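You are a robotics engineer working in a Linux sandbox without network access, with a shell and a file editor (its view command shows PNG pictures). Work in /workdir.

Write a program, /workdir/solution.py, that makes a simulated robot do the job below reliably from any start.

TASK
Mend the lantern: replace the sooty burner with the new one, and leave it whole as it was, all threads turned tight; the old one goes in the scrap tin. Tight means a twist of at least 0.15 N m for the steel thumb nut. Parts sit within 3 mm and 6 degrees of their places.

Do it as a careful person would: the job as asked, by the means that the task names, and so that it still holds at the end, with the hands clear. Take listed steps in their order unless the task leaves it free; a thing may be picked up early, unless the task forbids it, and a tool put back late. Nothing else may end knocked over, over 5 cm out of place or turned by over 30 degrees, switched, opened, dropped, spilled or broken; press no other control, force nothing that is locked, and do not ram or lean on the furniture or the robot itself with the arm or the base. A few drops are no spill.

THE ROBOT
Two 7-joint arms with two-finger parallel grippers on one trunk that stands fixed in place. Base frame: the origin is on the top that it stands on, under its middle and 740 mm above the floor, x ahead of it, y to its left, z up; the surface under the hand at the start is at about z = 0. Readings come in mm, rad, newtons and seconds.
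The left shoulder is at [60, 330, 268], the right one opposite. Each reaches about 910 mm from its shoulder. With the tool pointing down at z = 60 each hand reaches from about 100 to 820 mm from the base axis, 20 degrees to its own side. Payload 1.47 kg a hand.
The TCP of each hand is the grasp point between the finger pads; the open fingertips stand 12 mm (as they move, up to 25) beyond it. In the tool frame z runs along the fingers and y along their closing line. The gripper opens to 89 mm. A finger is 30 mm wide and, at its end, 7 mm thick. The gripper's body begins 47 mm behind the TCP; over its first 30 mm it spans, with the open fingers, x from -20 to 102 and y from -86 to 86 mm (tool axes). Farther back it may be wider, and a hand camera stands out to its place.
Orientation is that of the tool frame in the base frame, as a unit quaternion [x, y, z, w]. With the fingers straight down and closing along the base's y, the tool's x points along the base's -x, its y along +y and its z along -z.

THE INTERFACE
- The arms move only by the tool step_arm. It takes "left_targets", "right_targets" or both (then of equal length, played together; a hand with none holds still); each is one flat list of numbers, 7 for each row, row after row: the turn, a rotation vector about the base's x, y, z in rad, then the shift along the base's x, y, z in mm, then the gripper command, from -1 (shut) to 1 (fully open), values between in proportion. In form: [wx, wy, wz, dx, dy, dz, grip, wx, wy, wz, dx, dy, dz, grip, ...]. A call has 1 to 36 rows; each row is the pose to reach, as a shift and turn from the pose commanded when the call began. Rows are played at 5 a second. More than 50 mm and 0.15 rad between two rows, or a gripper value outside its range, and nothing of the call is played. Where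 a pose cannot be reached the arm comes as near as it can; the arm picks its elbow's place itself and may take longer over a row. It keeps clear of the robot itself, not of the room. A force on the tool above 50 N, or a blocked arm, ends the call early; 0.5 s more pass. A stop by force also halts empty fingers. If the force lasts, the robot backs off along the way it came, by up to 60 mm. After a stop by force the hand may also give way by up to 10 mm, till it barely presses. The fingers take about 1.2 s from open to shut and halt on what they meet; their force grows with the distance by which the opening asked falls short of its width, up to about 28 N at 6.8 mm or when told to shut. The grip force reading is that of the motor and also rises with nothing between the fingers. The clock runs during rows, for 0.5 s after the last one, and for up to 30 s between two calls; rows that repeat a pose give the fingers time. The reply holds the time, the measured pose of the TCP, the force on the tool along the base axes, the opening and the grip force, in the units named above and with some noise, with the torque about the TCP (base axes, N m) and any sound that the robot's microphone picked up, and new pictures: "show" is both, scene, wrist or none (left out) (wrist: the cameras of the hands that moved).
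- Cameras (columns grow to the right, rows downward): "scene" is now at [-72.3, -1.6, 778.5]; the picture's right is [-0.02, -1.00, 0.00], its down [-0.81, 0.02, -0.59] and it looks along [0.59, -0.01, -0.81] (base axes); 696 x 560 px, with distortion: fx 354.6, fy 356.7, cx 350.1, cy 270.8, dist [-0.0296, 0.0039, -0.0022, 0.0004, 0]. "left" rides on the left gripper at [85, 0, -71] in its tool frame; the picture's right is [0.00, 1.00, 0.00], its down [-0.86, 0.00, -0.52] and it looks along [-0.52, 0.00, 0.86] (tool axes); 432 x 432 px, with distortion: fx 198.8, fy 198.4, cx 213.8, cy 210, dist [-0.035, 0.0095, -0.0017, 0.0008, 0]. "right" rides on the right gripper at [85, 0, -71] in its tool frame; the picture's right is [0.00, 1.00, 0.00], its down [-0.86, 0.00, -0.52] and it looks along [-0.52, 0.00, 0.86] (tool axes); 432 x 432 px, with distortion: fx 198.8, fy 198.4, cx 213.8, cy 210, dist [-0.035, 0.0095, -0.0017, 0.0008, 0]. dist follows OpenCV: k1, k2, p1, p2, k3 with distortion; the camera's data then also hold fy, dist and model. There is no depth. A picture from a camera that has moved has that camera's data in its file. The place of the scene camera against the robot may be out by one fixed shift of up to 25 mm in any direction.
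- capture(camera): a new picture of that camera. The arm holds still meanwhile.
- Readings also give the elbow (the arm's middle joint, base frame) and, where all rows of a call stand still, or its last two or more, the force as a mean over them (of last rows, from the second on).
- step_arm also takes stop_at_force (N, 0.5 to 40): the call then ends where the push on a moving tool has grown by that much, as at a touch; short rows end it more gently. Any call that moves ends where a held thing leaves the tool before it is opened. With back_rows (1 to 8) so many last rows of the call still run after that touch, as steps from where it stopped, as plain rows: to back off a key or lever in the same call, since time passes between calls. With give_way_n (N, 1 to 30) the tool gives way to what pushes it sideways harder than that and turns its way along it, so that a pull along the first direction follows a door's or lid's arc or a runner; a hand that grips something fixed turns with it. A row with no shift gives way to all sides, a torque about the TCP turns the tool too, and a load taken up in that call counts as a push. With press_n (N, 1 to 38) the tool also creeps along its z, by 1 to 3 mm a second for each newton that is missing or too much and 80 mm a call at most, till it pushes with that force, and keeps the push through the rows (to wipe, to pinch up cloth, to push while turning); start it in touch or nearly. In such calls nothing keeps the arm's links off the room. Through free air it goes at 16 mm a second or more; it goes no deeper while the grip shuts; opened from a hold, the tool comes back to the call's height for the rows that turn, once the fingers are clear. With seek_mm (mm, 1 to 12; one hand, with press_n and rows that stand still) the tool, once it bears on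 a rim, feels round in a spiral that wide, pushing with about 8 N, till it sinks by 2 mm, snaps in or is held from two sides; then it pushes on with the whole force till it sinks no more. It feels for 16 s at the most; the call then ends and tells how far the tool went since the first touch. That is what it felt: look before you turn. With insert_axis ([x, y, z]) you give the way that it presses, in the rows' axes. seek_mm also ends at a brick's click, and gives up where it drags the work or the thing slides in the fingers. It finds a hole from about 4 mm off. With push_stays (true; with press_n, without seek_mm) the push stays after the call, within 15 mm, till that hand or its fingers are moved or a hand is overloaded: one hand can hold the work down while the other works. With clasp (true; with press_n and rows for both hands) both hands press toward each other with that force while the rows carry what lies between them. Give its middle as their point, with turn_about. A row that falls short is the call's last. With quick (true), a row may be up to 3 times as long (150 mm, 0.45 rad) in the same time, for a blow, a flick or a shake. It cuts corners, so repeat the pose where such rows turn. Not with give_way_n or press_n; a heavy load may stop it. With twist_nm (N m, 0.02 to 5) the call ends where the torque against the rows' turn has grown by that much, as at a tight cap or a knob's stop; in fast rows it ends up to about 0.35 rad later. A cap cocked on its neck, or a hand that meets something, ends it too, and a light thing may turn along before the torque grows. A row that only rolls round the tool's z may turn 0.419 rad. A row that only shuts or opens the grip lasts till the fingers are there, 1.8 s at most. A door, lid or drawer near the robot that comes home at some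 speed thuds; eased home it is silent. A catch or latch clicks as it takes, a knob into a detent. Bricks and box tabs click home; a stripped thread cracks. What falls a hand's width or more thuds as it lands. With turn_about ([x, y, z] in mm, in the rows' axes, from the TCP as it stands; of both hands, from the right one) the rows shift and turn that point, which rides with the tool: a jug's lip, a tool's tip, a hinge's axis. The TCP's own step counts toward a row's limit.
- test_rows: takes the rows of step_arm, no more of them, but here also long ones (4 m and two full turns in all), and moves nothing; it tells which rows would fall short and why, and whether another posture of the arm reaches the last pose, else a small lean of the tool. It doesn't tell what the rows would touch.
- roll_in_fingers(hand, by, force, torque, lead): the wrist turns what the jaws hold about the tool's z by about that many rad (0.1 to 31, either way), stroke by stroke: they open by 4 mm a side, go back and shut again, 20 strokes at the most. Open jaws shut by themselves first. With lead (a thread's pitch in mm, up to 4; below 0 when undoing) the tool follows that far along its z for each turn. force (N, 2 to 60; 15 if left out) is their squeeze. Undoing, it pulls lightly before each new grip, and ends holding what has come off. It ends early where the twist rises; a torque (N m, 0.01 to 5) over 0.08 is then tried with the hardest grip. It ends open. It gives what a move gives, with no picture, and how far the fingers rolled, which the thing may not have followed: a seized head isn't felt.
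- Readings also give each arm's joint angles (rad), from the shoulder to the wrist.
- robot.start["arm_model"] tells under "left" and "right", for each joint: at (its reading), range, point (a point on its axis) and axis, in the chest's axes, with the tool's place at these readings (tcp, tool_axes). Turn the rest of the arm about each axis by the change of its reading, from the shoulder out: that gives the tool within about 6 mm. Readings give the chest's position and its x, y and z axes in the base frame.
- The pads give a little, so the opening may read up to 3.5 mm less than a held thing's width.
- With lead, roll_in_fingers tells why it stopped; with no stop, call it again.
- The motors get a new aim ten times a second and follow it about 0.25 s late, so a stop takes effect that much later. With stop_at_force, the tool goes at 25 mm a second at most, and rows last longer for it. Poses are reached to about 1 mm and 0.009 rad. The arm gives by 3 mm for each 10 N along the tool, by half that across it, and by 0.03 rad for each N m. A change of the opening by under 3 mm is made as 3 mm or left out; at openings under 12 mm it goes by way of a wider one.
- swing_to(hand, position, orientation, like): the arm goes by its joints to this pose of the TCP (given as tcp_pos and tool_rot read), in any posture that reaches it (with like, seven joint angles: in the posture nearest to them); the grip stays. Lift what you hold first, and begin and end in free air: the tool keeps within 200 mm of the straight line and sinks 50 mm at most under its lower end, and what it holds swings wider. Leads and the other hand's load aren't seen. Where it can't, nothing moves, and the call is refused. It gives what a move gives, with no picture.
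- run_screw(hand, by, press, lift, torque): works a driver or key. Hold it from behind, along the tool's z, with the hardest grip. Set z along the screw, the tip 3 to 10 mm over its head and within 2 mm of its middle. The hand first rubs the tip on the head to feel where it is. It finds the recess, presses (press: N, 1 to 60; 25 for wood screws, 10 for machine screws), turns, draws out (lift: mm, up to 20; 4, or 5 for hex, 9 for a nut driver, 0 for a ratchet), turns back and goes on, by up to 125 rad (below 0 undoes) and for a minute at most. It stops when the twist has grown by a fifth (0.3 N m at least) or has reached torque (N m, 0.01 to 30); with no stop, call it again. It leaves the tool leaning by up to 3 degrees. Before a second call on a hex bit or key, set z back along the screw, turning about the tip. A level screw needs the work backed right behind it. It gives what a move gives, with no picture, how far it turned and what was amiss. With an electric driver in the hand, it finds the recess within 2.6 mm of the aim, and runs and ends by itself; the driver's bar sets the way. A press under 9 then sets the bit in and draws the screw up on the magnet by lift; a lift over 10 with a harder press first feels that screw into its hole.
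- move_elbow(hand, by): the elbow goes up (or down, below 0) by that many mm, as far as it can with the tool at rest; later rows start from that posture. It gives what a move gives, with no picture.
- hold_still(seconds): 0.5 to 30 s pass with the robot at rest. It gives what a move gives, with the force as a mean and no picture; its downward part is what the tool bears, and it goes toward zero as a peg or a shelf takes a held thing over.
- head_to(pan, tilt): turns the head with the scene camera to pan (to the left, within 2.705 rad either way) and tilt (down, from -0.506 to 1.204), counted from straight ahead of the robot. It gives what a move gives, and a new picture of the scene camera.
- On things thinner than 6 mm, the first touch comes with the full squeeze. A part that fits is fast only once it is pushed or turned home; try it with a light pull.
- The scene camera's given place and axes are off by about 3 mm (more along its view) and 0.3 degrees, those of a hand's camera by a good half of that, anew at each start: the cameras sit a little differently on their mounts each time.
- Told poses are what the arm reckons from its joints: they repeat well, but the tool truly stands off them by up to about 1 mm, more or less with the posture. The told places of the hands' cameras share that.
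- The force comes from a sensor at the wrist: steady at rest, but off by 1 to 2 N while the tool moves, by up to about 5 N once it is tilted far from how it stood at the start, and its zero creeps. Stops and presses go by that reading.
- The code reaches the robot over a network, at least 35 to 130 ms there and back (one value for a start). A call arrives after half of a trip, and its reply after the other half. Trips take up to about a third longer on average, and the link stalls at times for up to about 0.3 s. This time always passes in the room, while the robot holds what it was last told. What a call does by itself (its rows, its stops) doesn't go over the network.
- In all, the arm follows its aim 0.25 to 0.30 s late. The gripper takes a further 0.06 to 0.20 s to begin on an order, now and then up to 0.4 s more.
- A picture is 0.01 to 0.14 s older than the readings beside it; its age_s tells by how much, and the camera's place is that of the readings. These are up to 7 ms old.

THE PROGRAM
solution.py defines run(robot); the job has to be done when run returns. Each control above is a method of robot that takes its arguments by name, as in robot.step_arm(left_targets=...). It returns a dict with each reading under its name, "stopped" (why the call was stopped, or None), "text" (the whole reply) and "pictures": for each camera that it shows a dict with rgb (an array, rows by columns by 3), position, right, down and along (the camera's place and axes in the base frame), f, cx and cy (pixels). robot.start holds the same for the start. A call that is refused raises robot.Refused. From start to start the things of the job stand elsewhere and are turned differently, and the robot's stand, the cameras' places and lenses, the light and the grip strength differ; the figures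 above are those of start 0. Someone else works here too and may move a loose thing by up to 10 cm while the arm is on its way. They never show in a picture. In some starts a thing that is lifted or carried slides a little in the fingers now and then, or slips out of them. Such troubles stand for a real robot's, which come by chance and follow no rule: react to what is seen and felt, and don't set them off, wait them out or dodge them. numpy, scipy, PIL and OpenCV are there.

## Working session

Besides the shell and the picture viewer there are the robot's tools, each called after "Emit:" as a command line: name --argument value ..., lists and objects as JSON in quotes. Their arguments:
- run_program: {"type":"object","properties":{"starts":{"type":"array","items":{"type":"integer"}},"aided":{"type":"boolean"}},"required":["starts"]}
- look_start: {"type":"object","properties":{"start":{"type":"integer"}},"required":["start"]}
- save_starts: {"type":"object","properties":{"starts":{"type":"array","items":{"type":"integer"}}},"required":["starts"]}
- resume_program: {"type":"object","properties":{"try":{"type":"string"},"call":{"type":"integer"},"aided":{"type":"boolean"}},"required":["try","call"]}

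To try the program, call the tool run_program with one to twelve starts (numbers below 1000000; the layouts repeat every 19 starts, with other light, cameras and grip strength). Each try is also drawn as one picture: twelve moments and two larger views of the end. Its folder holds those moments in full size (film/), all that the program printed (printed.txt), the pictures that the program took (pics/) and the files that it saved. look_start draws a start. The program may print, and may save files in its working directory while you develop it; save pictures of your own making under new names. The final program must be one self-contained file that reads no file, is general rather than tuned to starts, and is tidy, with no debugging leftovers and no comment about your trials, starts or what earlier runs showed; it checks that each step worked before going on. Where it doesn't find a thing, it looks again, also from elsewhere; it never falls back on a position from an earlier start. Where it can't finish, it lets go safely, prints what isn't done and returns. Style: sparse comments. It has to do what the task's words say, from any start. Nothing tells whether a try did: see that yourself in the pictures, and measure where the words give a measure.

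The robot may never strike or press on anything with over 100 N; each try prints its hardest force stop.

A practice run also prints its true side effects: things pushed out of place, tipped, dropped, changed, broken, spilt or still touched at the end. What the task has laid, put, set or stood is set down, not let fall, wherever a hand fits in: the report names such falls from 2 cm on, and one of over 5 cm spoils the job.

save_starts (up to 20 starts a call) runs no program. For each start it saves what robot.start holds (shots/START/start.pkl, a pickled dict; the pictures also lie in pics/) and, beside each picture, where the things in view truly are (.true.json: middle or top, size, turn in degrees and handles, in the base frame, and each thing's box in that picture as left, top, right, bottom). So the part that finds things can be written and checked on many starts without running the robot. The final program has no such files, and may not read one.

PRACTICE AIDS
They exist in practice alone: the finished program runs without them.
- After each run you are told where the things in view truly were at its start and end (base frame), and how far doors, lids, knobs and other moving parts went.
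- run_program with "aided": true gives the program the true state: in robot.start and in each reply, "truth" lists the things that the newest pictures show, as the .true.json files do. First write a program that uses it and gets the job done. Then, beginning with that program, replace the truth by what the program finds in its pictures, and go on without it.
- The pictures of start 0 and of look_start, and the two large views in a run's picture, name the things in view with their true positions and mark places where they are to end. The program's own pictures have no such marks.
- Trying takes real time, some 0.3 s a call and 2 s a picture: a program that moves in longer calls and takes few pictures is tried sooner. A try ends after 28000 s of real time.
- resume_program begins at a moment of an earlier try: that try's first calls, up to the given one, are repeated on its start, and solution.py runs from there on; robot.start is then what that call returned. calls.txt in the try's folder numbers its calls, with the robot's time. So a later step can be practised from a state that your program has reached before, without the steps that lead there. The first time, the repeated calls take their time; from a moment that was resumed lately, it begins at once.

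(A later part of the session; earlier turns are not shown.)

```bash
cd /workdir && cat dev/L.sh dev/sh.py; cat dev/dbg.py; ls runs/034_start194; bash dev/L.sh 034_start194 285 400 | cut -c1-220 | head -120
```

```text
#!/bin/bash
# L.sh run from to [pattern to drop]
awk -v a=$2 -v b=$3 '$1==a{f=1} $1==b{exit} f' /workdir/runs/$1/log.txt | grep -v "${4:-^ZZZ}" | sed 's/osition=[^>]*>//; s/ \[[^]]*,[^]]*,[^]]*,[^]]*,[^]]*,[^]]*,[^]]*\] *$//; s/step_ //; s/targets=/n/' | cut -c1-${W:-170}
# sh.py run size n1 n2 ... : montage of recorded shots -> a.png
import sys,pickle,cv2,numpy as np
d=pickle.load(open(f'/workdir/runs/{sys.argv[1]}/rec.pkl','rb')); S={s['n']:s for s in d['shots']}; z=int(sys.argv[2]); ims=[]
for n in map(int,sys.argv[3:]):
    im=cv2.resize(np.asarray(S[n]['pic']['rgb'])[...,::-1].astype(np.uint8),(z,z),interpolation=cv2.INTER_AREA); cv2.putText(im,str(n),(3,15),0,.5,(0,255,255)); ims.append(im)
k=min(len(ims),max(1600//z,1)); ims+=[ims[0]*0]*(-len(ims)%k)
cv2.imwrite('/workdir/dev/a.png',np.vstack([np.hstack(ims[i:i+k]) for i in range(0,len(ims),k)]))


# ======================= DEV ONLY =======================
import builtins, pickle, time, traceback, os
_log=open('log.txt','w'); _S={'n':0,'t':0,'truth':None,'shots':[],'job':None,'fits':[]}
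def log(*a): builtins.print(*a,file=_log,flush=True)
def print(*a): builtins.print(f"[{_S['n']}]",*a); log('PRINT',*a)
def fmt(T): return 'None' if T is None else f'({T[0,3]:.1f} {T[1,3]:.1f} {T[2,3]:.1f} y{yaw_of(T)/DEG:.1f} t{tilt_of(T)/DEG:.1f})'
_KEY={'lantern':'base','scrap tin':'lan scrap'}
def _true(thing,place=None):
    place=thing.place if place is None else place
    c=[t for t in _S['truth'] or [] if _KEY.get(thing.name,thing.name.replace('first ','').replace('second ','')) in t['name']]
    if not c: return ''
    t=min(c,key=lambda t:norm(np.array(t.get('centre') or t['top'])[:2]-place[:2,3])); y=t['yaw']*DEG; p=np.array(t.get('centre') or t['top'])
    if 'burner' in t['name']: p[:2]+=6*np.array([-np.sin(y),np.cos(y)])
    z=t.get('foot_top_z',[0])[0]
    return f"err({place[0,3]-p[0]:.1f} {place[1,3]-p[1]:.1f} {place[2,3]-z:.1f} y{0 if thing.round else wrap(yaw_of(place)-y)/DEG:.0f}) truetilt {t.get('tilt')}"
class _Robot:
    def __init__(s,r): s.r=r; s.start=r.start; s.Refused=r.Refused
    def __getattr__(s,name):
        def f(**kw):
            _S['n']+=1
            h=kw.get('hand') or ('left' if 'left_targets' in kw else 'right' if 'right_targets' in kw else _S.get('h')); _S['h']=h
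            a={k:(len(v)//7 if k.endswith('targets') else np.round(v,2).tolist() if not isinstance(v,str) else v) for k,v in kw.items() if k not in('orientation','hand')}
            try: r=getattr(s.r,name)(**kw)
            except s.Refused as e: log(_S['n'],name,a,'REFUSED',e); raise
            if r.get('pictures'): _S['truth']=r.get('truth'); _S['pic']=r['pictures']
            if name in('capture','head_to'):
                log(_S['n'],name,a)
                if name=='head_to': _S['shots'].append(dict(n=_S['n'],pic=r['pictures']['scene'],truth=r.get('truth'),state=_state(),side='scene'))
                return r
            R=Rotation.from_quat(r[h+'_tool_rot']).as_matrix(); _S['t']=r['t']
            log(_S['n'],r['t'],name[:5],h[0],' '.join(f'{k[-7:]}={v}' for k,v in a.items()),'->',r[h+'_tcp_pos'],f"y{np.degrees(np.arctan2(R[1,0],R[0,0])):.1f}",'F',r[h+'_contact_force'],'T',r[h+'_torque'][2],'w',r[h+'_gripper_width'],r[h+'_joint angles'] if name=='swing_to' else '',(r['stopped'] or '')[:90])
            for ln in r['text'].split('\n'):
                if ln and not ln.startswith(('left_','right_','chest','head pan','t:','stopped')) and 'joints allow' not in ln and 'so far' not in ln: log('   >>',ln[:300])
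            return r
        return f
def _state():
    j=_S['job']
    if not hasattr(j,'arms'): return None
    T=j.table; th=[T.lantern,T.tin,*T.parts]
    return pickle.dumps(dict(things={t.name:{k:v for k,v in vars(t).items() if k in('place','seated','lost','fast','toppled','seat')} for t in th},
        arms={h:dict({k:v for k,v in vars(a).items() if k not in('robot','load','mount','reply','hold')},mount=vars(a.mount),load=a.load and a.load.name,reply={k:v for k,v in a.reply.items() if k not in('pictures','truth')}) for h,a in j.arms.items()},
        worker=j.planner.worker,home=j.table.home,head_shift=j.eyes.head_shift))
def _restore(j,blob,room=None):
    d=pickle.loads(blob); T=j.table; th={t.name:t for t in [T.lantern,T.tin,*T.parts]}
    for n,v in d['things'].items(): vars(th[n]).update(v)
    for h,v in d['arms'].items():
        a=j.arms[h]; vars(a.mount).update(v.pop('mount')); v['load']=th.get(v['load']); vars(a).update(v)
    j.planner.worker,j.table.home,j.eyes.head_shift=d['worker'],d['home'],d['head_shift']
    if room: T.room=Room.__new__(Room); vars(T.room).update(room)
_refine=refine
def refine(*a,**k):
    T,q=_refine(*a,**k); _S['fits'].append((T,q,a[1])); return T,q
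def _spy(cls,name,after):
    f=getattr(cls,name)
    def g(self,*a,**k):
        n=len(_S['fits']); r=None
        try: r=f(self,*a,**k); return r
        finally: after(self,a,r,_S['fits'][n:])
    setattr(cls,name,g)
def _q(fits): return ' '.join(f'q{q:.2f}{np.round((inverse(S)@T)[:3,3],1).tolist()}' for T,q,S in fits)
_spy(Eyes,'hand_view',lambda s,a,r,f:len(a)==1 and _S['shots'].append(dict(n=_S['n'],pic=_S['pic'][a[0].side],truth=_S['truth'],state=_state(),side=a[0].side)))
_spy(Eyes,'confirm',lambda s,a,r,f:log('  CONFIRM',a[0].name,'seated'*bool(a[0].seated),fmt(a[0].place),_q(f),_true(a[0])))
_spy(Eyes,'find',lambda s,a,r,f:log('  FIND',a[0].name,r,fmt(a[0].place),_q(f),_true(a[0])))
_spy(Eyes,'find_fallen',lambda s,a,r,f:log('  FALLEN',a[0].name,r,fmt(a[0].place),len(a[1]),[round(float(x[1]),2) for x in f],_true(a[0])))
_spy(Eyes,'find_seated',lambda s,a,r,f:log('  INSEAT',a[0].name,r,fmt(a[0].place),_q(f),_true(a[0])))
_spy(Planner,'rescue',lambda s,a,r,f:log('  RESCUE',a[0].name,fmt(a[0].place),r and (r[0].side,fmt(r[0].poses[1]),fmt(r[1].poses[1]),fmt(r[2]),np.round(r[1].joints[1],2).tolist())))
_spy(Eyes,'check_grip',lambda s,a,r,f:log('  GRIP',a[0].load.name,fmt(a[0].load.place),_q(f),_true(a[0].load)))
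_spy(Eyes,'calibrate_hand',lambda s,a,r,f:log('  CAL',len(a[0]),np.round(a[0][0].mount.error[:3],2),np.round(a[0][0].mount.error[3:]/DEG,2),_q(f),_true(s.table.lantern)))
_spy(Eyes,'calibrate_head',lambda s,a,r,f:log('  HEAD',np.round(s.head_shift)))
_spy(Handler,'wrench',lambda s,a,r,f:log('  WRENCH',a[1].name,a[3],r))
def _mark(self,name,step,f=Job.attempt):
    log('STEP',name,'call',_S['n'],'t',_S['t'],'cpu',round(time.process_time()))
    _S.setdefault('states',{})[_S['n']]=(name,_state())
    return f(self,name,step)
Job.attempt=_mark
def run(robot):
    job=_S['job']=Job.__new__(Job)
    try:
        r=_Robot(robot)
        if RESUME:
            d=pickle.loads(RESUME); r.start=dict(robot.start,pictures={h:dict(d['pics'][h],rgb=np.zeros((432,432,3),np.uint8)) for h in HANDS})
            job.__init__(r); _restore(job,d['state'],d['room']); _S['n']=d['n']; steps=job.steps(); job.steps=lambda:steps[[n for n,_ in steps].index(d['name']):]
        else: job.__init__(r)
        globals().get('probe',Job.work)(job)
    except Exception as e: log(traceback.format_exc()); print('CRASH',repr(e))
    finally:
        log('END t',_S['t'],'cpu',round(time.process_time()))
        pickle.dump(dict(shots=_S['shots'],states=_S.get('states'),room=job.table.room and vars(job.table.room),start=r.start),open('rec.pkl','wb'))
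calls.txt
film
film.png
log.txt
pics
printed.txt
rec.pkl
solution.py
285 504.5 swing l like=[1.09, -0.85, 0.0, 2.67, 0.0, 1.32, 2.07]  [170.3, 116.3, 245.1] y55.9 F [0.3, -0.3, 0.1] T -0.01 w 64.2
286 505.3 l n1 -> [170.6, 116.3, 244.9] y55.9 F [0.5, -0.1, 0.1] T -0.01 w 64.2  
287 506.4 l n1 -> [170.6, 116.3, 244.9] y55.9 F [0.5, -0.1, 0.1] T 0.0 w 38.4  
288 capture {'camera': 'left'}
  CONFIRM lantern  (170.5 116.1 0.0 y-88.2 t0.0) q0.83[-0.2, -0.1, 0.0] err(-0.5 0.1 0.0 y-0) truetilt 0
  CONFIRM sooty burner seated (170.5 117.1 36.0 y-87.8 t0.0) q0.67[0.0, 1.0, -0.0] err(0.5 0.7 0.0 y-2) truetilt 0
289 507.4 l n1 -> [170.6, 116.3, 244.9] y55.9 F [0.4, 0.1, 0.1] T -0.01 w 38.4  
290 514.4 l n32 t_force=4 -> [170.3, 117.5, 84.8] y55.9 F [0.4, -0.1, 0.4] T 0.0 w 38.4  
291 515.8 l n1 -> [170.4, 117.5, 84.9] y55.9 F [0.8, -0.4, 0.7] T 0.0 w 27.7  
292 517.8 l n7 t_force=4 -> [170.5, 117.1, 98.8] y55.9 F [0.4, 0.0, -0.4] T -0.01 w 27.7  
293 519.3 l n5 -> [170.6, 117.1, 118.6] y55.9 F [0.4, 0.1, -0.5] T -0.02 w 27.7  
294 520.9 l n5 -> [170.3, 117.0, 165.6] y55.9 F [0.4, 0.2, -0.5] T -0.01 w 27.7  
295 522.9 l n7 -> [170.3, 116.7, 245.1] y55.9 F [0.3, 0.0, -0.4] T -0.01 w 27.7  
296 525.4 swing l like=[1.15, -0.1, -0.02, 2.05, -0.01, 1.19, 1.24]  [252.5, -72.6, 263.5] y6.1 F [0.5, 0.1, -0.4] T -0.01 w 27.7
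297 527.1 swing l like=[1.16, 0.66, 0.0, 1.42, 0.0, 1.06, 0.38]  [314.1, -249.7, 120.4] y-44.5 F [0.2, 0.5, -0.7] T 0.0 w 27.7
SLIP sooty burner (314.0 -250.4 71.5 y171.7 t0.3)
298 529.7 l n4 -> [314.7, -250.1, 121.3] y-44.5 F [0.3, 0.0, 0.3] T -0.01 w 39.5  
299 531.2 l n1 -> [314.6, -250.2, 121.2] y-44.5 F [0.5, 0.0, 0.2] T 0.0 w 0.0  
PRINT While trying to put the sooty burner in the scrap tin: the sooty burner slipped out of the fingers
300 532.5 swing l like=[1.16, 0.51, 0.0, 1.17, 0.0, 1.46, 0.11]  [305.1, -233.7, 290.5] y-59.8 F [0.4, -0.1, 0.2] T -0.01 w 0.0
301 533.3 l n1 -> [305.0, -233.7, 290.1] y-59.7 F [0.5, 0.0, 0.3] T -0.01 w 0.0  
302 535.2 l n1 -> [304.9, -233.4, 289.9] y-59.7 F [0.5, -0.1, 0.4] T -0.01 w 88.9  
303 capture {'camera': 'left'}
  FIND sooty burner False (314.5 -250.9 72.3 y171.7 t0.3)  err(-5.7 -4.2 68.3 y9) truetilt 0
304 537.9 swing l like=[1.13, 0.61, 0.0, 1.02, 0.0, 1.51, -1.49]  [332.0, -241.0, 289.9] y-150.1 F [0.2, 0.0, 0.3] T -0.01 w 88.9
305 538.7 l n1 -> [331.9, -241.0, 290.2] y-150.0 F [0.4, 0.0, 0.3] T 0.0 w 88.9  
306 capture {'camera': 'left'}
  FIND sooty burner False (314.5 -250.9 72.3 y171.7 t0.3)  err(-5.7 -4.2 68.3 y9) truetilt 0
307 543.0 swing l like=[1.19, 0.63, 0.0, 0.98, 0.0, 1.53, 1.71]  [297.8, -260.9, 289.9] y30.0 F [0.4, -0.1, 0.5] T 0.0 w 88.9
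308 543.8 l n1 -> [297.7, -261.0, 290.0] y30.0 F [0.4, 0.1, 0.5] T -0.01 w 88.9  
309 capture {'camera': 'left'}
  FIND sooty burner False (314.5 -250.9 72.3 y171.7 t0.3)  err(-5.7 -4.2 68.3 y9) truetilt 0
310 546.6 swing l like=[1.16, 0.61, 0.0, 1.59, 0.0, 0.94, 0.11]  [305.6, -228.2, 91.6] y-60.1 F [0.5, -0.1, 0.6] T -0.01 w 88.9
311 547.4 l n1 -> [305.6, -228.4, 91.7] y-60.0 F [0.5, -0.3, 0.5] T 0.0 w 88.9  
312 capture {'camera': 'left'}
313 550.6 swing l like=[1.18, 0.72, 0.0, 1.4, 0.0, 1.02, 2.23]  [305.3, -262.0, 91.7] y59.8 F [0.3, -0.1, 0.4] T 0.0 w 88.9
314 551.3 l n1 -> [305.7, -261.9, 91.6] y59.9 F [0.6, -0.2, 0.3] T 0.0 w 88.9  
315 capture {'camera': 'left'}
316 556.3 swing l like=[1.12, 0.67, 0.0, 1.49, 0.0, 0.98, -1.5]  [333.0, -235.4, 92.5] y-149.9 F [0.4, -0.1, 0.2] T 0.0 w 88.9
317 557.1 l n1 -> [333.0, -235.4, 92.4] y-149.7 F [0.3, -0.1, 0.3] T 0.0 w 88.9  
318 capture {'camera': 'left'}
  FALLEN sooty burner True (320.2 -247.5 4.0 y163.0 t0.0) 3 [0.61, 0.74, 0.53, 0.52, 0.32, 0.22, 0.2, 0.31, 0.24, 0.24, 0.29, 0.33, 0.31, 0.27, 0.31, 0.35] err(-0.1 -0.7 
STEP fit the new burner call 318 t 557.1 cpu 34
319 566.9 swing l like=[1.36, -0.18, 0.0, 2.65, 0.0, 0.67, 0.57]  [134.2, -10.9, 97.0] y-44.9 F [0.4, -0.3, 0.1] T -0.01 w 88.9
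320 567.7 l n1 -> [134.1, -10.7, 96.9] y-45.0 F [0.4, -0.3, 0.3] T 0.0 w 88.9  
321 569.2 l n1 -> [134.1, -10.8, 96.9] y-45.0 F [0.5, -0.2, 0.3] T 0.0 w 37.6  
322 capture {'camera': 'left'}
  CONFIRM new burner  (132.7 -11.4 0.0 y-7.0 t0.0) q0.92[0.1, -0.6, 0.0] err(-0.1 -0.3 0.0 y0) truetilt 0
323 570.2 l n1 -> [132.5, -11.4, 96.8] y-42.9 F [0.3, -0.2, 0.5] T 0.0 w 37.6  
324 572.8 l n10 t_force=4 -> [133.0, -11.5, 48.6] y-43.0 F [0.4, -0.1, 0.4] T 0.01 w 37.6  
325 573.9 l n1 -> [132.4, -10.9, 48.7] y-43.0 F [0.2, 0.0, 0.3] T 0.0 w 27.7  
326 575.9 l n7 t_force=4 -> [132.5, -11.8, 62.9] y-42.9 F [0.3, -0.1, -0.4] T 0.0 w 27.7  
327 576.9 l n2 -> [132.2, -11.4, 66.6] y-43.0 F [0.3, -0.1, -0.4] T 0.0 w 27.7  
328 578.0 l n3 -> [132.3, -11.1, 85.1] y-43.0 F [0.2, 0.0, -0.5] T 0.01 w 27.7  
329 581.2 swing l like=[1.28, -0.63, 0.08, 2.66, 0.02, 0.62, 0.6]  [145.2, -54.3, 270.4] y-39.9 F [0.9, -0.1, -0.5] T -0.07 w 27.7
SLIP new burner (151.6 -77.0 227.5 y-4.7 t28.0)
330 582.8 l n4 -> [144.6, -55.1, 270.0] y-39.9 F [0.9, -0.1, 0.2] T -0.06 w 39.5  
   >> heard: thud
331 584.2 l n1 -> [144.6, -55.1, 270.0] y-39.9 F [0.7, -0.2, 0.2] T -0.04 w 0.0  
PRINT While trying to fit the new burner: the new burner slipped out of the fingers
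332 585.7 swing l like=[1.37, -0.27, 0.0, 2.14, 0.0, 1.27, 0.32]  [141.3, -60.3, 290.0] y-60.3 F [0.2, -0.2, 0.1] T -0.01 w 0.0
333 586.5 l n1 -> [141.3, -60.3, 289.9] y-60.1 F [0.2, -0.1, 0.2] T -0.01 w 0.0  
334 588.5 l n1 -> [141.3, -60.3, 289.8] y-60.1 F [0.2, -0.2, 0.2] T -0.01 w 88.9  
335 capture {'camera': 'left'}
  FIND new burner False (151.0 -77.8 227.1 y-4.7 t28.0)  err(-38.7 -98.9 250.1 y103) truetilt 140
336 591.1 swing l like=[1.3, -0.22, 0.0, 2.1, 0.0, 1.27, -1.31]  [168.8, -67.5, 290.0] y-150.0 F [0.0, 0.0, 0.2] T 0.0 w 88.9
337 591.9 l n1 -> [168.7, -67.4, 290.0] y-149.9 F [0.1, 0.1, 0.4] T -0.01 w 88.9  
338 capture {'camera': 'left'}
  FIND new burner False (151.0 -77.8 227.1 y-4.7 t28.0)  err(-38.7 -98.9 250.1 y103) truetilt 140
339 596.4 swing l like=[1.4, -0.18, 0.0, 2.06, 0.0, 1.27, 1.92]  [133.7, -87.9, 289.7] y30.1 F [0.3, 0.1, 0.3] T 0.0 w 88.9
340 597.1 l n1 -> [133.6, -87.9, 290.0] y30.0 F [0.2, 0.0, 0.4] T -0.01 w 88.9  
341 capture {'camera': 'left'}
  FIND new burner False (151.0 -77.8 227.1 y-4.7 t28.0)  err(-38.7 -98.9 250.1 y103) truetilt 140
342 599.1 swing l like=[1.28, 0.04, 0.0, 2.43, 0.0, 0.67, 2.85]  [179.6, -65.0, 91.3] y89.9 F [0.2, -0.1, 0.4] T 0.0 w 88.9
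343 599.9 l n1 -> [179.4, -65.3, 91.7] y89.8 F [0.3, -0.1, 0.5] T 0.0 w 88.9  
344 capture {'camera': 'left'}
  FALLEN new burner True (164.5 24.0 36.2 y63.6 t138.0) 4 [0.38, 0.37, 0.36, 0.32, 0.62, 0.61, 0.4, 0.37, 0.59, 0.58, 0.4, 0.41, 0.37, 0.29, 0.41, 0.33] err(-25.2 2.9 59.
  RESCUE new burner (164.5 24.0 36.2 y63.6 t138.0) None
PRINT While trying to fit the new burner: neither hand can get at the new burner
345 610.2 swing l like=[1.3, -0.55, 0.0, 2.37, 0.0, 1.33, 1.3]  [144.4, 24.3, 289.9] y-0.0 F [0.4, -0.1, 0.5] T 0.01 w 88.9
346 611.0 l n1 -> [144.7, 24.1, 289.9] y0.1 F [0.3, 0.0, 0.4] T 0.01 w 88.9  
347 capture {'camera': 'left'}
  FIND new burner False (164.5 24.0 36.2 y63.6 t138.0)  err(-25.2 2.9 59.2 y172) truetilt 140
348 614.9 swing l like=[1.18, -0.54, 0.0, 2.36, 0.0, 1.32, -1.44]  [181.8, 34.0, 289.9] y-150.2 F [0.2, 0.1, 0.4] T 0.0 w 88.9
349 615.6 l n1 -> [181.7, 34.0, 290.0] y-150.2 F [0.2, 0.0, 0.4] T 0.0 w 88.9  
350 capture {'camera': 'left'}
  FIND new burner False (164.5 24.0 36.2 y63.6 t138.0)  err(-25.2 2.9 59.2 y172) truetilt 140
351 621.0 swing l like=[0.7, -0.53, 0.45, 2.3, 0.23, 1.33, 2.61]  [164.7, 4.2, 289.7] y90.2 F [0.4, 0.1, 0.6] T 0.0 w 88.9
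352 621.7 l n1 -> [164.7, 4.2, 289.8] y90.2 F [0.5, 0.0, 0.5] T 0.0 w 88.9  
353 capture {'camera': 'left'}
  FIND new burner False (164.5 24.0 36.2 y63.6 t138.0)  err(-25.2 2.9 59.2 y172) truetilt 140
354 623.5 swing l like=[1.21, -0.19, 0.0, 2.68, 0.0, 0.65, 2.78]  [179.9, 9.7, 91.4] y90.0 F [0.1, 0.1, 0.4] T -0.01 w 88.9
355 624.2 l n1 -> [179.9, 9.5, 91.8] y90.0 F [0.2, 0.2, 0.5] T -0.01 w 88.9  
356 capture {'camera': 'left'}
357 626.9 swing l like=[0.95, -0.23, 0.06, 2.55, 0.02, 0.82, 2.77]  [254.8, 22.2, 142.5] y101.8 F [0.1, -0.2, 0.4] T 0.01 w 88.9
358 633.2 swing l like=[0.94, -0.09, 0.0, 2.58, 0.0, 0.65, -2.2]  [279.8, 29.9, 91.6] y180.0 F [0.2, -0.1, 0.4] T -0.01 w 88.9
359 634.0 l n1 -> [279.9, 29.9, 91.6] y180.0 F [0.2, -0.1, 0.3] T 0.0 w 88.9  
360 capture {'camera': 'left'}
  FALLEN new burner False (164.5 24.0 36.2 y63.6 t138.0) 2 [0.23, 0.27, 0.24, 0.27, 0.41, 0.4, 0.4, 0.4, 0.39, 0.39, 0.33, 0.24, 0.34, 0.41, 0.31, 0.32] err(-25.2 2.9 59.
361 642.2 swing l like=[0.79, 0.52, 0.0, 1.74, 0.0, 0.88, 0.79]  [470.3, -80.1, 92.2] y-0.0 F [0.2, -0.1, 0.2] T -0.01 w 88.9
362 643.0 l n1 -> [470.0, -80.0, 92.2] y-0.0 F [0.2, -0.1, 0.2] T -0.01 w 88.9  
363 capture {'camera': 'left'}
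  FALLEN new burner False (164.5 24.0 36.2 y63.6 t138.0) 4 [0.06, 0.06, 0.08, 0.08, 0.07, 0.06, 0.06, 0.05, 0.07, 0.07, 0.06, 0.05, 0.07, 0.07, 0.06, 0.06] err(-25.2 2.9 
364 653.4 swing l like=[0.96, 0.58, 0.0, 1.64, 0.0, 0.92, -0.97]  [405.7, -159.7, 92.0] y-110.4 F [0.2, 0.2, 0.2] T 0.0 w 88.9
365 654.4 swing l like=[1.13, 0.64, 0.0, 1.54, 0.0, 0.96, -0.97]  [325.6, -227.7, 91.8] y-120.0 F [-0.1, -0.1, 0.8] T -0.02 w 88.9
366 655.1 l n1 -> [325.2, -228.0, 91.8] y-119.9 F [0.3, 0.0, 0.3] T 0.0 w 88.9  
367 capture {'camera': 'left'}
368 659.5 swing l like=[1.18, 0.72, 0.0, 1.4, 0.0, 1.02, 2.23]  [305.2, -262.3, 91.8] y60.3 F [0.3, -0.2, 0.2] T 0.0 w 88.9
369 660.3 l n1 -> [305.2, -262.3, 92.0] y60.1 F [0.4, -0.1, 0.1] T -0.01 w 88.9  
370 capture {'camera': 'left'}
371 663.1 swing l like=[1.52, 0.67, -0.45, 1.56, 0.33, 0.98, 0.45]  [298.1, -235.2, 91.9] y-29.8 F [0.5, -0.2, 0.2] T -0.01 w 88.9
372 663.9 l n1 -> [297.9, -235.2, 91.8] y-29.8 F [0.4, 0.0, 0.2] T -0.01 w 88.9  
373 capture {'camera': 'left'}
374 667.4 swing l like=[1.15, 0.64, -0.03, 1.54, 0.03, 0.96, -0.98]  [324.6, -228.1, 91.2] y-119.9 F [0.2, 0.1, 0.2] T -0.01 w 88.9
375 669.6 swing l like=[0.82, 0.79, 0.45, 1.36, -0.36, 1.07, -2.34]  [333.0, -255.3, 92.2] y150.0 F [0.3, 0.0, 0.2] T 0.0 w 88.9
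376 670.4 l n1 -> [332.8, -255.3, 92.4] y150.1 F [0.2, -0.1, 0.2] T -0.01 w 88.9  
377 capture {'camera': 'left'}
  FALLEN new burner True (320.1 -247.4 4.0 y162.9 t0.0) 4 [0.55, 0.67, 0.53, 0.5, 0.26, 0.28, 0.27, 0.26, 0.22, 0.25, 0.24, 0.32, 0.25, 0.25, 0.28, 0.34] err(130.4 -268.5
  RESCUE new burner (320.1 -247.4 4.0 y162.9 t0.0) ('left', '(320.1 -247.4 28.2 y-142.3 t180.0)', '(205.0 -85.0 24.2 y-90.0 t180.0)', '(205.0 -85.0 0.0 y-144.8 t0.0)', [1
378 680.8 swing l like=[1.15, 0.71, 0.0, 1.46, 0.0, 0.96, -1.34]  [320.1, -247.4, 76.3] y-142.3 F [0.6, -0.1, 0.4] T -0.01 w 88.9
```

```bash
cd /workdir; for r in 228 195 239; do echo "=== $r"; grep -n "SLIP\|PRINT\|FALLEN\|INSEAT\|RESCUE\|STEP" runs/034_start$r/log.txt | cut -c1-260 | tail -n +6 | head -48; done
```

```text
=== 228
157:  FALLEN first thumb nut True (589.6 230.3 0.0 y0.0 t0.0) 4 [0.88, 0.36, 0.36, 0.33, 0.35, 0.53] err(0.6 0.3 0.0 y0) truetilt 0
158:STEP take off the second thumb nut call 136 t 252.6 cpu 18
250:STEP take off the hood call 220 t 420.5 cpu 20
263:SLIP hood (645.2 73.6 170.2 y-148.7 t0.0)
266:PRINT While trying to take off the hood: the hood slipped out of the fingers
278:  INSEAT hood True (645.9 73.7 144.0 y-148.5 t0.0) q0.77[-0.7, -0.4, -0.0] q0.22[0.3, 0.3, 0.0] err(0.9 0.7 0.0 y0) truetilt 0
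303:STEP take off the globe call 262 t 485.5 cpu 30
323:SLIP globe (381.0 230.3 26.5 y-149.1 t0.4)
326:PRINT While trying to take off the globe: the globe slipped out of the fingers
354:  FALLEN globe True (429.4 265.2 47.3 y124.8 t103.3) 4 [0.19, 0.22, 0.83, 0.2, 0.37] err(-39.6 -27.8 60.3 y0) truetilt 104
355:STEP put the sooty burner in the scrap tin call 304 t 547.5 cpu 36
370:SLIP sooty burner (549.1 42.3 197.4 y-155.8 t0.3)
374:PRINT While trying to put the sooty burner in the scrap tin: the sooty burner slipped out of the fingers
395:  FALLEN sooty burner True (806.3 -69.4 35.8 y-21.6 t140.3) 4 [0.33, 0.28, 0.28, 0.28, 0.51, 0.21, 0.29, 0.57, 0.53, 0.39, 0.22, 0.6, 0.48, 0.26, 0.25, 0.6] err(4.9 23.5 56.8 y164) truetilt 141
396:  RESCUE sooty burner (806.3 -69.4 35.8 y-21.6 t140.3) None
422:  FALLEN sooty burner False (820.8 -15.3 35.8 y-21.6 t140.3) 4 [0.18, 0.12, 0.14, 0.21, 0.14, 0.15, 0.15, 0.14, 0.15, 0.18, 0.18, 0.14, 0.18, 0.2, 0.2, 0.18] err(4.5 26.6 55.8 y165) truetilt 140
479:  FALLEN sooty burner False (820.8 -15.3 35.8 y-21.6 t140.3) 3 [0.21, 0.17, 0.2, 0.2, 0.2, 0.16, 0.24, 0.19, 0.21, 0.28, 0.26, 0.24, 0.19, 0.12, 0.24, 0.18] 
491:  FALLEN sooty burner False (820.8 -15.3 35.8 y-21.6 t140.3) 4 [0.14, 0.12, 0.14, 0.11, 0.15, 0.13, 0.2, 0.14, 0.12, 0.12, 0.18, 0.15, 0.15, 0.15, 0.17, 0.13] 
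505:  FALLEN sooty burner True (812.9 -19.5 37.6 y36.9 t149.4) 3 [0.61, 0.55, 0.54, 0.62, 0.68, 0.52, 0.36, 0.64, 0.68, 0.46, 0.29, 0.68, 0.72, 0.43, 0.36, 0.58] err(-3.4 22.4 57.6 y-136) truetilt 140
506:  RESCUE sooty burner (812.9 -19.5 37.6 y36.9 t149.4) None
534:  FALLEN sooty burner False (861.4 8.5 37.6 y36.9 t149.4) 4 [0.15, 0.15, 0.15, 0.14, 0.13, 0.14, 0.14, 0.13, 0.15, 0.17, 0.19, 0.17, 0.15, 0.19, 0.2, 0.15] 
571:  FALLEN sooty burner False (861.4 8.5 37.6 y36.9 t149.4) 2 [0.16, 0.17, 0.14, 0.13, 0.12, 0.16, 0.14, 0.15, 0.15, 0.14, 0.14, 0.12, 0.15, 0.14, 0.12, 0.14] 
572:  FALLEN sooty burner False (861.4 8.5 37.6 y36.9 t149.4) 2 [0.17, 0.18, 0.32, 0.17, 0.26, 0.18, 0.2, 0.14, 0.34, 0.21, 0.17, 0.28, 0.35, 0.2, 0.22, 0.11] 
599:PRINT While trying to put the sooty burner in the scrap tin: the sooty burner is not to be found
610:  FALLEN sooty burner False (861.4 8.5 37.6 y36.9 t149.4) 3 [0.17, 0.12, 0.16, 0.14, 0.18, 0.16, 0.15, 0.13, 0.2, 0.14, 0.18, 0.19, 0.15, 0.18, 0.19, 0.21] 
674:  FALLEN sooty burner False (861.4 8.5 37.6 y36.9 t149.4) 3 [0.15, 0.14, 0.11, 0.15, 0.15, 0.11, 0.19, 0.17, 0.13, 0.16, 0.19, 0.22, 0.13, 0.18, 0.16, 0.2] 
688:  FALLEN sooty burner False (861.4 8.5 37.6 y36.9 t149.4) 3 [0.09, 0.16, 0.16, 0.19, 0.11, 0.19, 0.15, 0.12, 0.15, 0.13, 0.14, 0.17, 0.09, 0.15, 0.09, 0.13] 
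698:  FALLEN sooty burner True (865.9 -5.5 36.6 y-80.1 t139.3) 2 [0.42, 0.21, 0.3, 0.47, 0.4, 0.33, 0.31, 0.55, 0.42, 0.38, 0.12, 0.49, 0.41, 0.34, 0.33, 0.35] err(16.5 20.3 57.6 y137) truetilt 141
699:  RESCUE sooty burner (865.9 -5.5 36.6 y-80.1 t139.3) ('right', '(852.3 -15.5 31.1 y36.3 t130.0)', '(415.0 -300.4 39.9 y90.0 t140.0)', '(415.0 -295.0 23.0 y23.2 t49.3)', [0.41, 0.24, 0.0, 2.43, -0.79, 0.97, -0.53])
761:  FALLEN sooty burner True (419.2 -282.2 -0.0 y147.5 t0.0) 3 [0.58, 0.67, 0.52, 0.52, 0.34, 0.29, 0.28, 0.29, 0.29, 0.29, 0.31, 0.32, 0.28, 0.34, 0.38, 0.37] err(0.5 -0.2 -0.0 y1) truetilt 0
791:STEP fit the new burner call 689 t 1487.7 cpu 629
823:STEP fit the globe call 713 t 1523.5 cpu 632
844:PRINT CRASH _TimeUp()
=== 195
174:  FALLEN first thumb nut True (589.4 -157.0 0.0 y-0.0 t0.0) 4 [0.87, 0.34, 0.33, 0.34, 0.39, 0.49] err(-0.6 0.0 0.0 y0) truetilt 0
175:STEP take off the second thumb nut call 152 t 293.5 cpu 28
263:SLIP second thumb nut (344.6 -400.0 1.0 y-103.2 t0.1)
272:STEP take off the hood call 240 t 474.5 cpu 33
288:SLIP hood (519.3 -14.9 36.1 y-102.1 t0.3)
291:PRINT While trying to take off the hood: the hood slipped out of the fingers
317:  FALLEN hood True (515.8 -17.8 0.0 y-98.0 t0.0) 4 [0.8, 0.5, 0.8, 0.48, 0.15, 0.12, 0.17, 0.15, 0.15, 0.12, 0.2, 0.13, 0.17, 0.19, 0.15, 0.16, 0.18, 0.12, 0.14, 0.15, 0.16, 0.14, 0.17, 0.16, 0.18, 0.19, 0.18, 0.2, 0.12, 0.17, 0.14, 0.2] err(-0.2 0.2 0.0 y
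318:STEP take off the globe call 277 t 530.0 cpu 57
338:SLIP globe (343.6 -224.7 3.4 y-101.7 t0.4)
347:STEP put the sooty burner in the scrap tin call 300 t 582.3 cpu 58
363:SLIP sooty burner (428.1 -190.7 187.3 y-90.1 t0.3)
367:PRINT While trying to put the sooty burner in the scrap tin: the sooty burner slipped out of the fingers
393:  FALLEN sooty burner True (617.3 -83.2 35.5 y-144.9 t138.5) 4 [0.24, 0.23, 0.25, 0.25, 0.22, 0.26, 0.93, 0.59, 0.21, 0.48, 0.64, 0.45, 0.23, 0.28, 0.6, 0.45] err(7.8 4.8 65.5 y0) truetilt 139
394:  RESCUE sooty burner (617.3 -83.2 35.5 y-144.9 t138.5) ('right', '(608.1 -79.3 33.5 y157.2 t180.0)', '(370.1 90.0 33.3 y180.0 t180.0)', '(380.0 90.0 35.3 y-122.1 t138.5)', [0.93, 0.46, 0.0, 2.03, 0.0, 0.65, -2.21])
445:  FALLEN sooty burner True (379.8 90.6 35.6 y-123.1 t138.2) 3 [0.22, 0.16, 0.21, 0.22, 0.25, 0.2, 0.94, 0.74, 0.15, 0.34, 0.49, 0.63, 0.23, 0.23, 0.61, 0.53] err(5.7 6.9 65.6 y-0) truetilt 139
446:  RESCUE sooty burner (379.8 90.6 35.6 y-123.1 t138.2) ('right', '(363.8 90.8 31.4 y179.3 t140.0)', '(311.3 160.0 31.7 y0.0 t120.0)', '(310.0 160.0 15.3 y123.8 t38.2)', [1.42, 0.64, 0.0, 1.99, -1.42, 1.05, 2.55])
465:PRINT While trying to put the sooty burner in the scrap tin: there is no free way for the right arm
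495:  FALLEN sooty burner True (397.5 123.4 36.1 y-123.2 t137.8) 3 [0.3, 0.28, 0.28, 0.29, 0.33, 0.28, 0.92, 0.74, 0.31, 0.28, 0.68, 0.68, 0.24, 0.32, 0.53, 0.46] err(5.5 7.7 66.1 y1) truetilt 139
496:  RESCUE sooty burner (397.5 123.4 36.1 y-123.2 t137.8) ('right', '(381.5 123.7 32.0 y179.0 t140.0)', '(239.2 195.8 31.6 y135.0 t120.0)', '(240.0 195.0 15.1 y-101.2 t37.8)', [0.92, 0.66, 0.0, 1.96, 1.4, 1.06, -2.54])
542:  FALLEN sooty burner True (238.1 195.9 0.0 y-93.0 t0.0) 3 [0.62, 0.62, 0.86, 0.87, 0.31, 0.4, 0.27, 0.28, 0.42, 0.3, 0.27, 0.28, 0.5, 0.44, 0.33, 0.26] err(-0.9 0.2 0.0 y-0) truetilt 0
568:PRINT While trying to put the sooty burner in the scrap tin: the sooty burner is not where it was
601:  FALLEN sooty burner False (213.2 -69.0 4.0 y110.8 t0.0) 3 [0.17, 0.09, 0.06, 0.04, 0.12, 0.05, 0.14, 0.13, 0.05, 0.11, 0.13, 0.09, 0.11, 0.1, 0.15, 0.12] err(-0.2 0.1 0.0 y1) truetilt 0
668:PRINT While trying to put the sooty burner in the scrap tin: the sooty burner is not to be found
770:  FALLEN sooty burner False (213.2 -69.0 4.0 y110.8 t0.0) 3 [0.21, 0.17, 0.26, 0.15, 0.17, 0.3, 0.15, 0.26, 0.29, 0.16, 0.25, 0.22, 0.23, 0.2, 0.22, 0.26] err(-0.2 0.1 0.0 y1) truetilt 0
777:PRINT While trying to put the sooty burner in the scrap tin: the sooty burner is not to be found
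798:PRINT CRASH _TimeUp()
=== 239
259:STEP take off the hood call 231 t 454.8 cpu 28
272:SLIP hood (308.8 91.0 170.1 y59.5 t0.0)
275:PRINT While trying to take off the hood: the hood slipped out of the fingers
287:  INSEAT hood True (308.2 92.0 144.0 y59.6 t0.0) q0.79[0.8, 0.6, -0.0] q0.21[-0.0, 0.5, -0.0] err(0.2 -0.0 0.0 y-0) truetilt 0
312:STEP take off the globe call 273 t 522.4 cpu 38
326:SLIP globe (308.6 91.4 69.1 y59.7 t0.0)
329:PRINT While trying to take off the globe: the globe slipped out of the fingers
342:  INSEAT globe True (310.1 90.9 50.0 y59.7 t0.0) q0.62[-0.4, -0.5, -0.0] q0.31[0.7, 0.4, -0.0] err(0.1 -0.1 0.0 y0) truetilt 0
375:STEP put the sooty burner in the scrap tin call 325 t 601.4 cpu 45
398:SLIP sooty burner (86.3 77.2 72.3 y124.8 t0.1)
401:PRINT While trying to put the sooty burner in the scrap tin: the sooty burner slipped out of the fingers
430:  FALLEN sooty burner True (78.2 104.5 4.0 y-109.4 t0.0) 3 [0.42, 0.39, 0.59, 0.57, 0.19, 0.32, 0.38, 0.31, 0.33, 0.27, 0.23, 0.26, 0.4, 0.33, 0.36, 0.33] err(1.4 -0.9 -0.0 y92) truetilt 0
431:STEP fit the new burner call 370 t 687.2 cpu 69
452:SLIP new burner (125.5 4.1 302.1 y123.8 t0.3)
456:PRINT While trying to fit the new burner: the new burner slipped out of the fingers
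481:  FALLEN new burner True (110.8 64.8 4.0 y67.6 t0.0) 3 [0.54, 0.52, 0.58, 0.49, 0.41, 0.42, 0.44, 0.44, 0.4, 0.39, 0.42, 0.46, 0.49, 0.4, 0.49, 0.42] err(-0.8 1.8 10.0 y-108) truetilt 18
482:  RESCUE new burner (110.8 64.8 4.0 y67.6 t0.0) ('right', '(117.0 61.4 27.4 y-29.2 t140.0)', '(-250.0 -477.1 25.9 y-90.0 t140.0)', '(-250.0 -470.0 2.5 y6.8 t0.0)', [-2.41, 0.34, 0.0, 2.31, -0.57, 1.08, -0.41])
491:PRINT While trying to fit the new burner: the new burner is not where it was
509:  FALLEN new burner False (110.8 64.8 4.0 y67.6 t0.0) 3 [0.04, 0.07, 0.04, 0.04, 0.08, 0.02, 0.02, 0.01, 0.02, 0.02, 0.02, 0.03, 0.03, 0.02, 0.04, 0.04] err(-0.8 1.8 10.0 y-108) truetilt 18
514:  FALLEN new burner False (110.8 64.8 4.0 y67.6 t0.0) 3 [0.06, 0.04, 0.05, 0.05, 0.06, 0.06, 0.04, 0.04, 0.06, 0.05, 0.04, 0.05, 0.05, 0.04, 0.04, 0.06] err(-0.8 1.8 10.0 y-108) truetilt 18
541:  FALLEN new burner False (110.8 64.8 4.0 y67.6 t0.0) 3 [0.07, 0.07, 0.11, 0.14, 0.06, 0.08, 0.06, 0.05, 0.12, 0.06, 0.04, 0.05, 0.12, 0.07, 0.07, 0.06] err(-0.8 1.8 10.0 y-108) truetilt 18
542:  FALLEN new burner False (110.8 64.8 4.0 y67.6 t0.0) 2 [0.05, 0.03, 0.03, 0.08, 0.02, 0.02, 0.05, 0.03, 0.06, 0.07, 0.05, 0.02, 0.02, 0.05, 0.03, 0.05] err(-0.8 1.8 10.0 y-108) truetilt 18
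568:  FALLEN new burner False (110.8 64.8 4.0 y67.6 t0.0) 3 [0.22, 0.25, 0.29, 0.28, 0.29, 0.3, 0.28, 0.26, 0.27, 0.25, 0.29, 0.28, 0.29, 0.3, 0.23, 0.3] err(-0.8 1.8 10.0 y-108) truetilt 18
585:  FALLEN new burner False (110.8 64.8 4.0 y67.6 t0.0) 2 [0.05, 0.06, 0.03, 0.01, 0.02, 0.01, 0.03, 0.05, 0.01, 0.01, 0.06, 0.02, 0.01, 0.04, 0.04, 0.05] err(-0.8 1.8 10.0 y-108) truetilt 18
592:  FALLEN new burner False (110.8 64.8 4.0 y67.6 t0.0) 2 [0.06, 0.08, 0.03, 0.04, 0.03, 0.06, 0.05, 0.03, 0.07, 0.07, 0.07, 0.05, 0.05, 0.06, 0.06, 0.05] err(-0.8 1.8 10.0 y-108) truetilt 18
609:  FALLEN new burner False (110.8 64.8 4.0 y67.6 t0.0) 2 [0.06, 0.03, 0.04, 0.09, 0.03, 0.06, 0.05, 0.03, 0.04, 0.05, 0.06, 0.04, 0.04, 0.06, 0.04, 0.04] err(-0.8 1.8 10.0 y-108) truetilt 18
624:  FALLEN new burner False (110.8 64.8 4.0 y67.6 t0.0) 3 [0.07, 0.1, 0.09, 0.08, 0.08, 0.1, 0.07, 0.07, 0.1, 0.09, 0.06, 0.06, 0.11, 0.1, 0.06, 0.08] err(-0.8 1.8 10.0 y-108) truetilt 18
657:  FALLEN new burner False (110.8 64.8 4.0 y67.6 t0.0) 2 [0.04, 0.04, 0.04, 0.04, 0.03, 0.04, 0.03, 0.03, 0.03, 0.04, 0.04, 0.03, 0.03, 0.03, 0.04, 0.04] err(-0.8 1.8 10.0 y-108) truetilt 18
669:  FALLEN new burner False (110.8 64.8 4.0 y67.6 t0.0) 3 [0.04, 0.04, 0.04, 0.04, 0.04, 0.04, 0.03, 0.04, 0.04, 0.04, 0.04, 0.04, 0.04, 0.03, 0.03, 0.03] err(-0.8 1.8 10.0 y-108) truetilt 18
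682:PRINT While trying to fit the new burner: the new burner is not to be found
699:  FALLEN new burner False (110.8 64.8 4.0 y67.6 t0.0) 4 [0.06, 0.05, 0.07, 0.06, 0.05, 0.06, 0.07, 0.05, 0.05, 0.05, 0.05, 0.04, 0.04, 0.06, 0.05, 0.04] err(-0.8 1.8 10.0 y-108) truetilt 18
711:  FALLEN new burner False (110.8 64.8 4.0 y67.6 t0.0) 3 [0.04, 0.04, 0.04, 0.04, 0.04, 0.04, 0.04, 0.04, 0.05, 0.04, 0.04, 0.04, 0.04, 0.04, 0.04, 0.04] err(-0.8 1.8 10.0 y-108) truetilt 18
754:  FALLEN new burner False (110.8 64.8 4.0 y67.6 t0.0) 2 [0.1, 0.12, 0.12, 0.11, 0.14, 0.11, 0.07, 0.09, 0.17, 0.09, 0.07, 0.14, 0.13, 0.13, 0.09, 0.12] 
788:  FALLEN new burner False (110.8 64.8 4.0 y67.6 t0.0) 2 [0.06, 0.01, 0.01, 0.02, 0.02, 0.01, 0.04, 0.03, 0.01, 0.03, 0.02, 0.01, 0.02, 0.02, 0.04, 0.03] err(-0.8 1.8 10.0 y-108) truetilt 18
789:  FALLEN new burner False (110.8 64.8 4.0 y67.6 t0.0) 2 [0.06, 0.04, 0.06, 0.05, 0.06, 0.04, 0.09, 0.08, 0.04, 0.09, 0.06, 0.05, 0.07, 0.04, 0.06, 0.06] err(-0.8 1.8 10.0 y-108) truetilt 18
837:  FALLEN new burner False (110.8 64.8 4.0 y67.6 t0.0) 3 [0.08, 0.1, 0.1, 0.12, 0.08, 0.1, 0.06, 0.08, 0.1, 0.05, 0.07, 0.09, 0.09, 0.12, 0.07, 0.07] err(-0.8 1.8 10.0 y-108) truetilt 18
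842:  FALLEN new burner False (110.8 64.8 4.0 y67.6 t0.0) 3 [0.06, 0.06, 0.05, 0.06, 0.06, 0.05, 0.06, 0.05, 0.06, 0.06, 0.07, 0.06, 0.05, 0.05, 0.06, 0.05] err(-0.8 1.8 10.0 y-108) truetilt 18
856:  FALLEN new burner False (110.8 64.8 4.0 y67.6 t0.0) 3 [0.09, 0.14, 0.12, 0.2, 0.11, 0.24, 0.09, 0.04, 0.19, 0.08, 0.07, 0.06, 0.09, 0.21, 0.07, 0.05] err(-0.8 1.8 10.0 y-108) truetilt 18
887:  FALLEN new burner False (110.8 64.8 4.0 y67.6 t0.0) 4 [0.04, 0.04, 0.04, 0.04, 0.04, 0.04, 0.04, 0.03, 0.04, 0.05, 0.04, 0.04, 0.04, 0.03, 0.04, 0.03] err(-0.8 1.8 10.0 y-108) truetilt 18
901:PRINT While trying to fit the new burner: the new burner is not to be found
922:PRINT CRASH _TimeUp()
```

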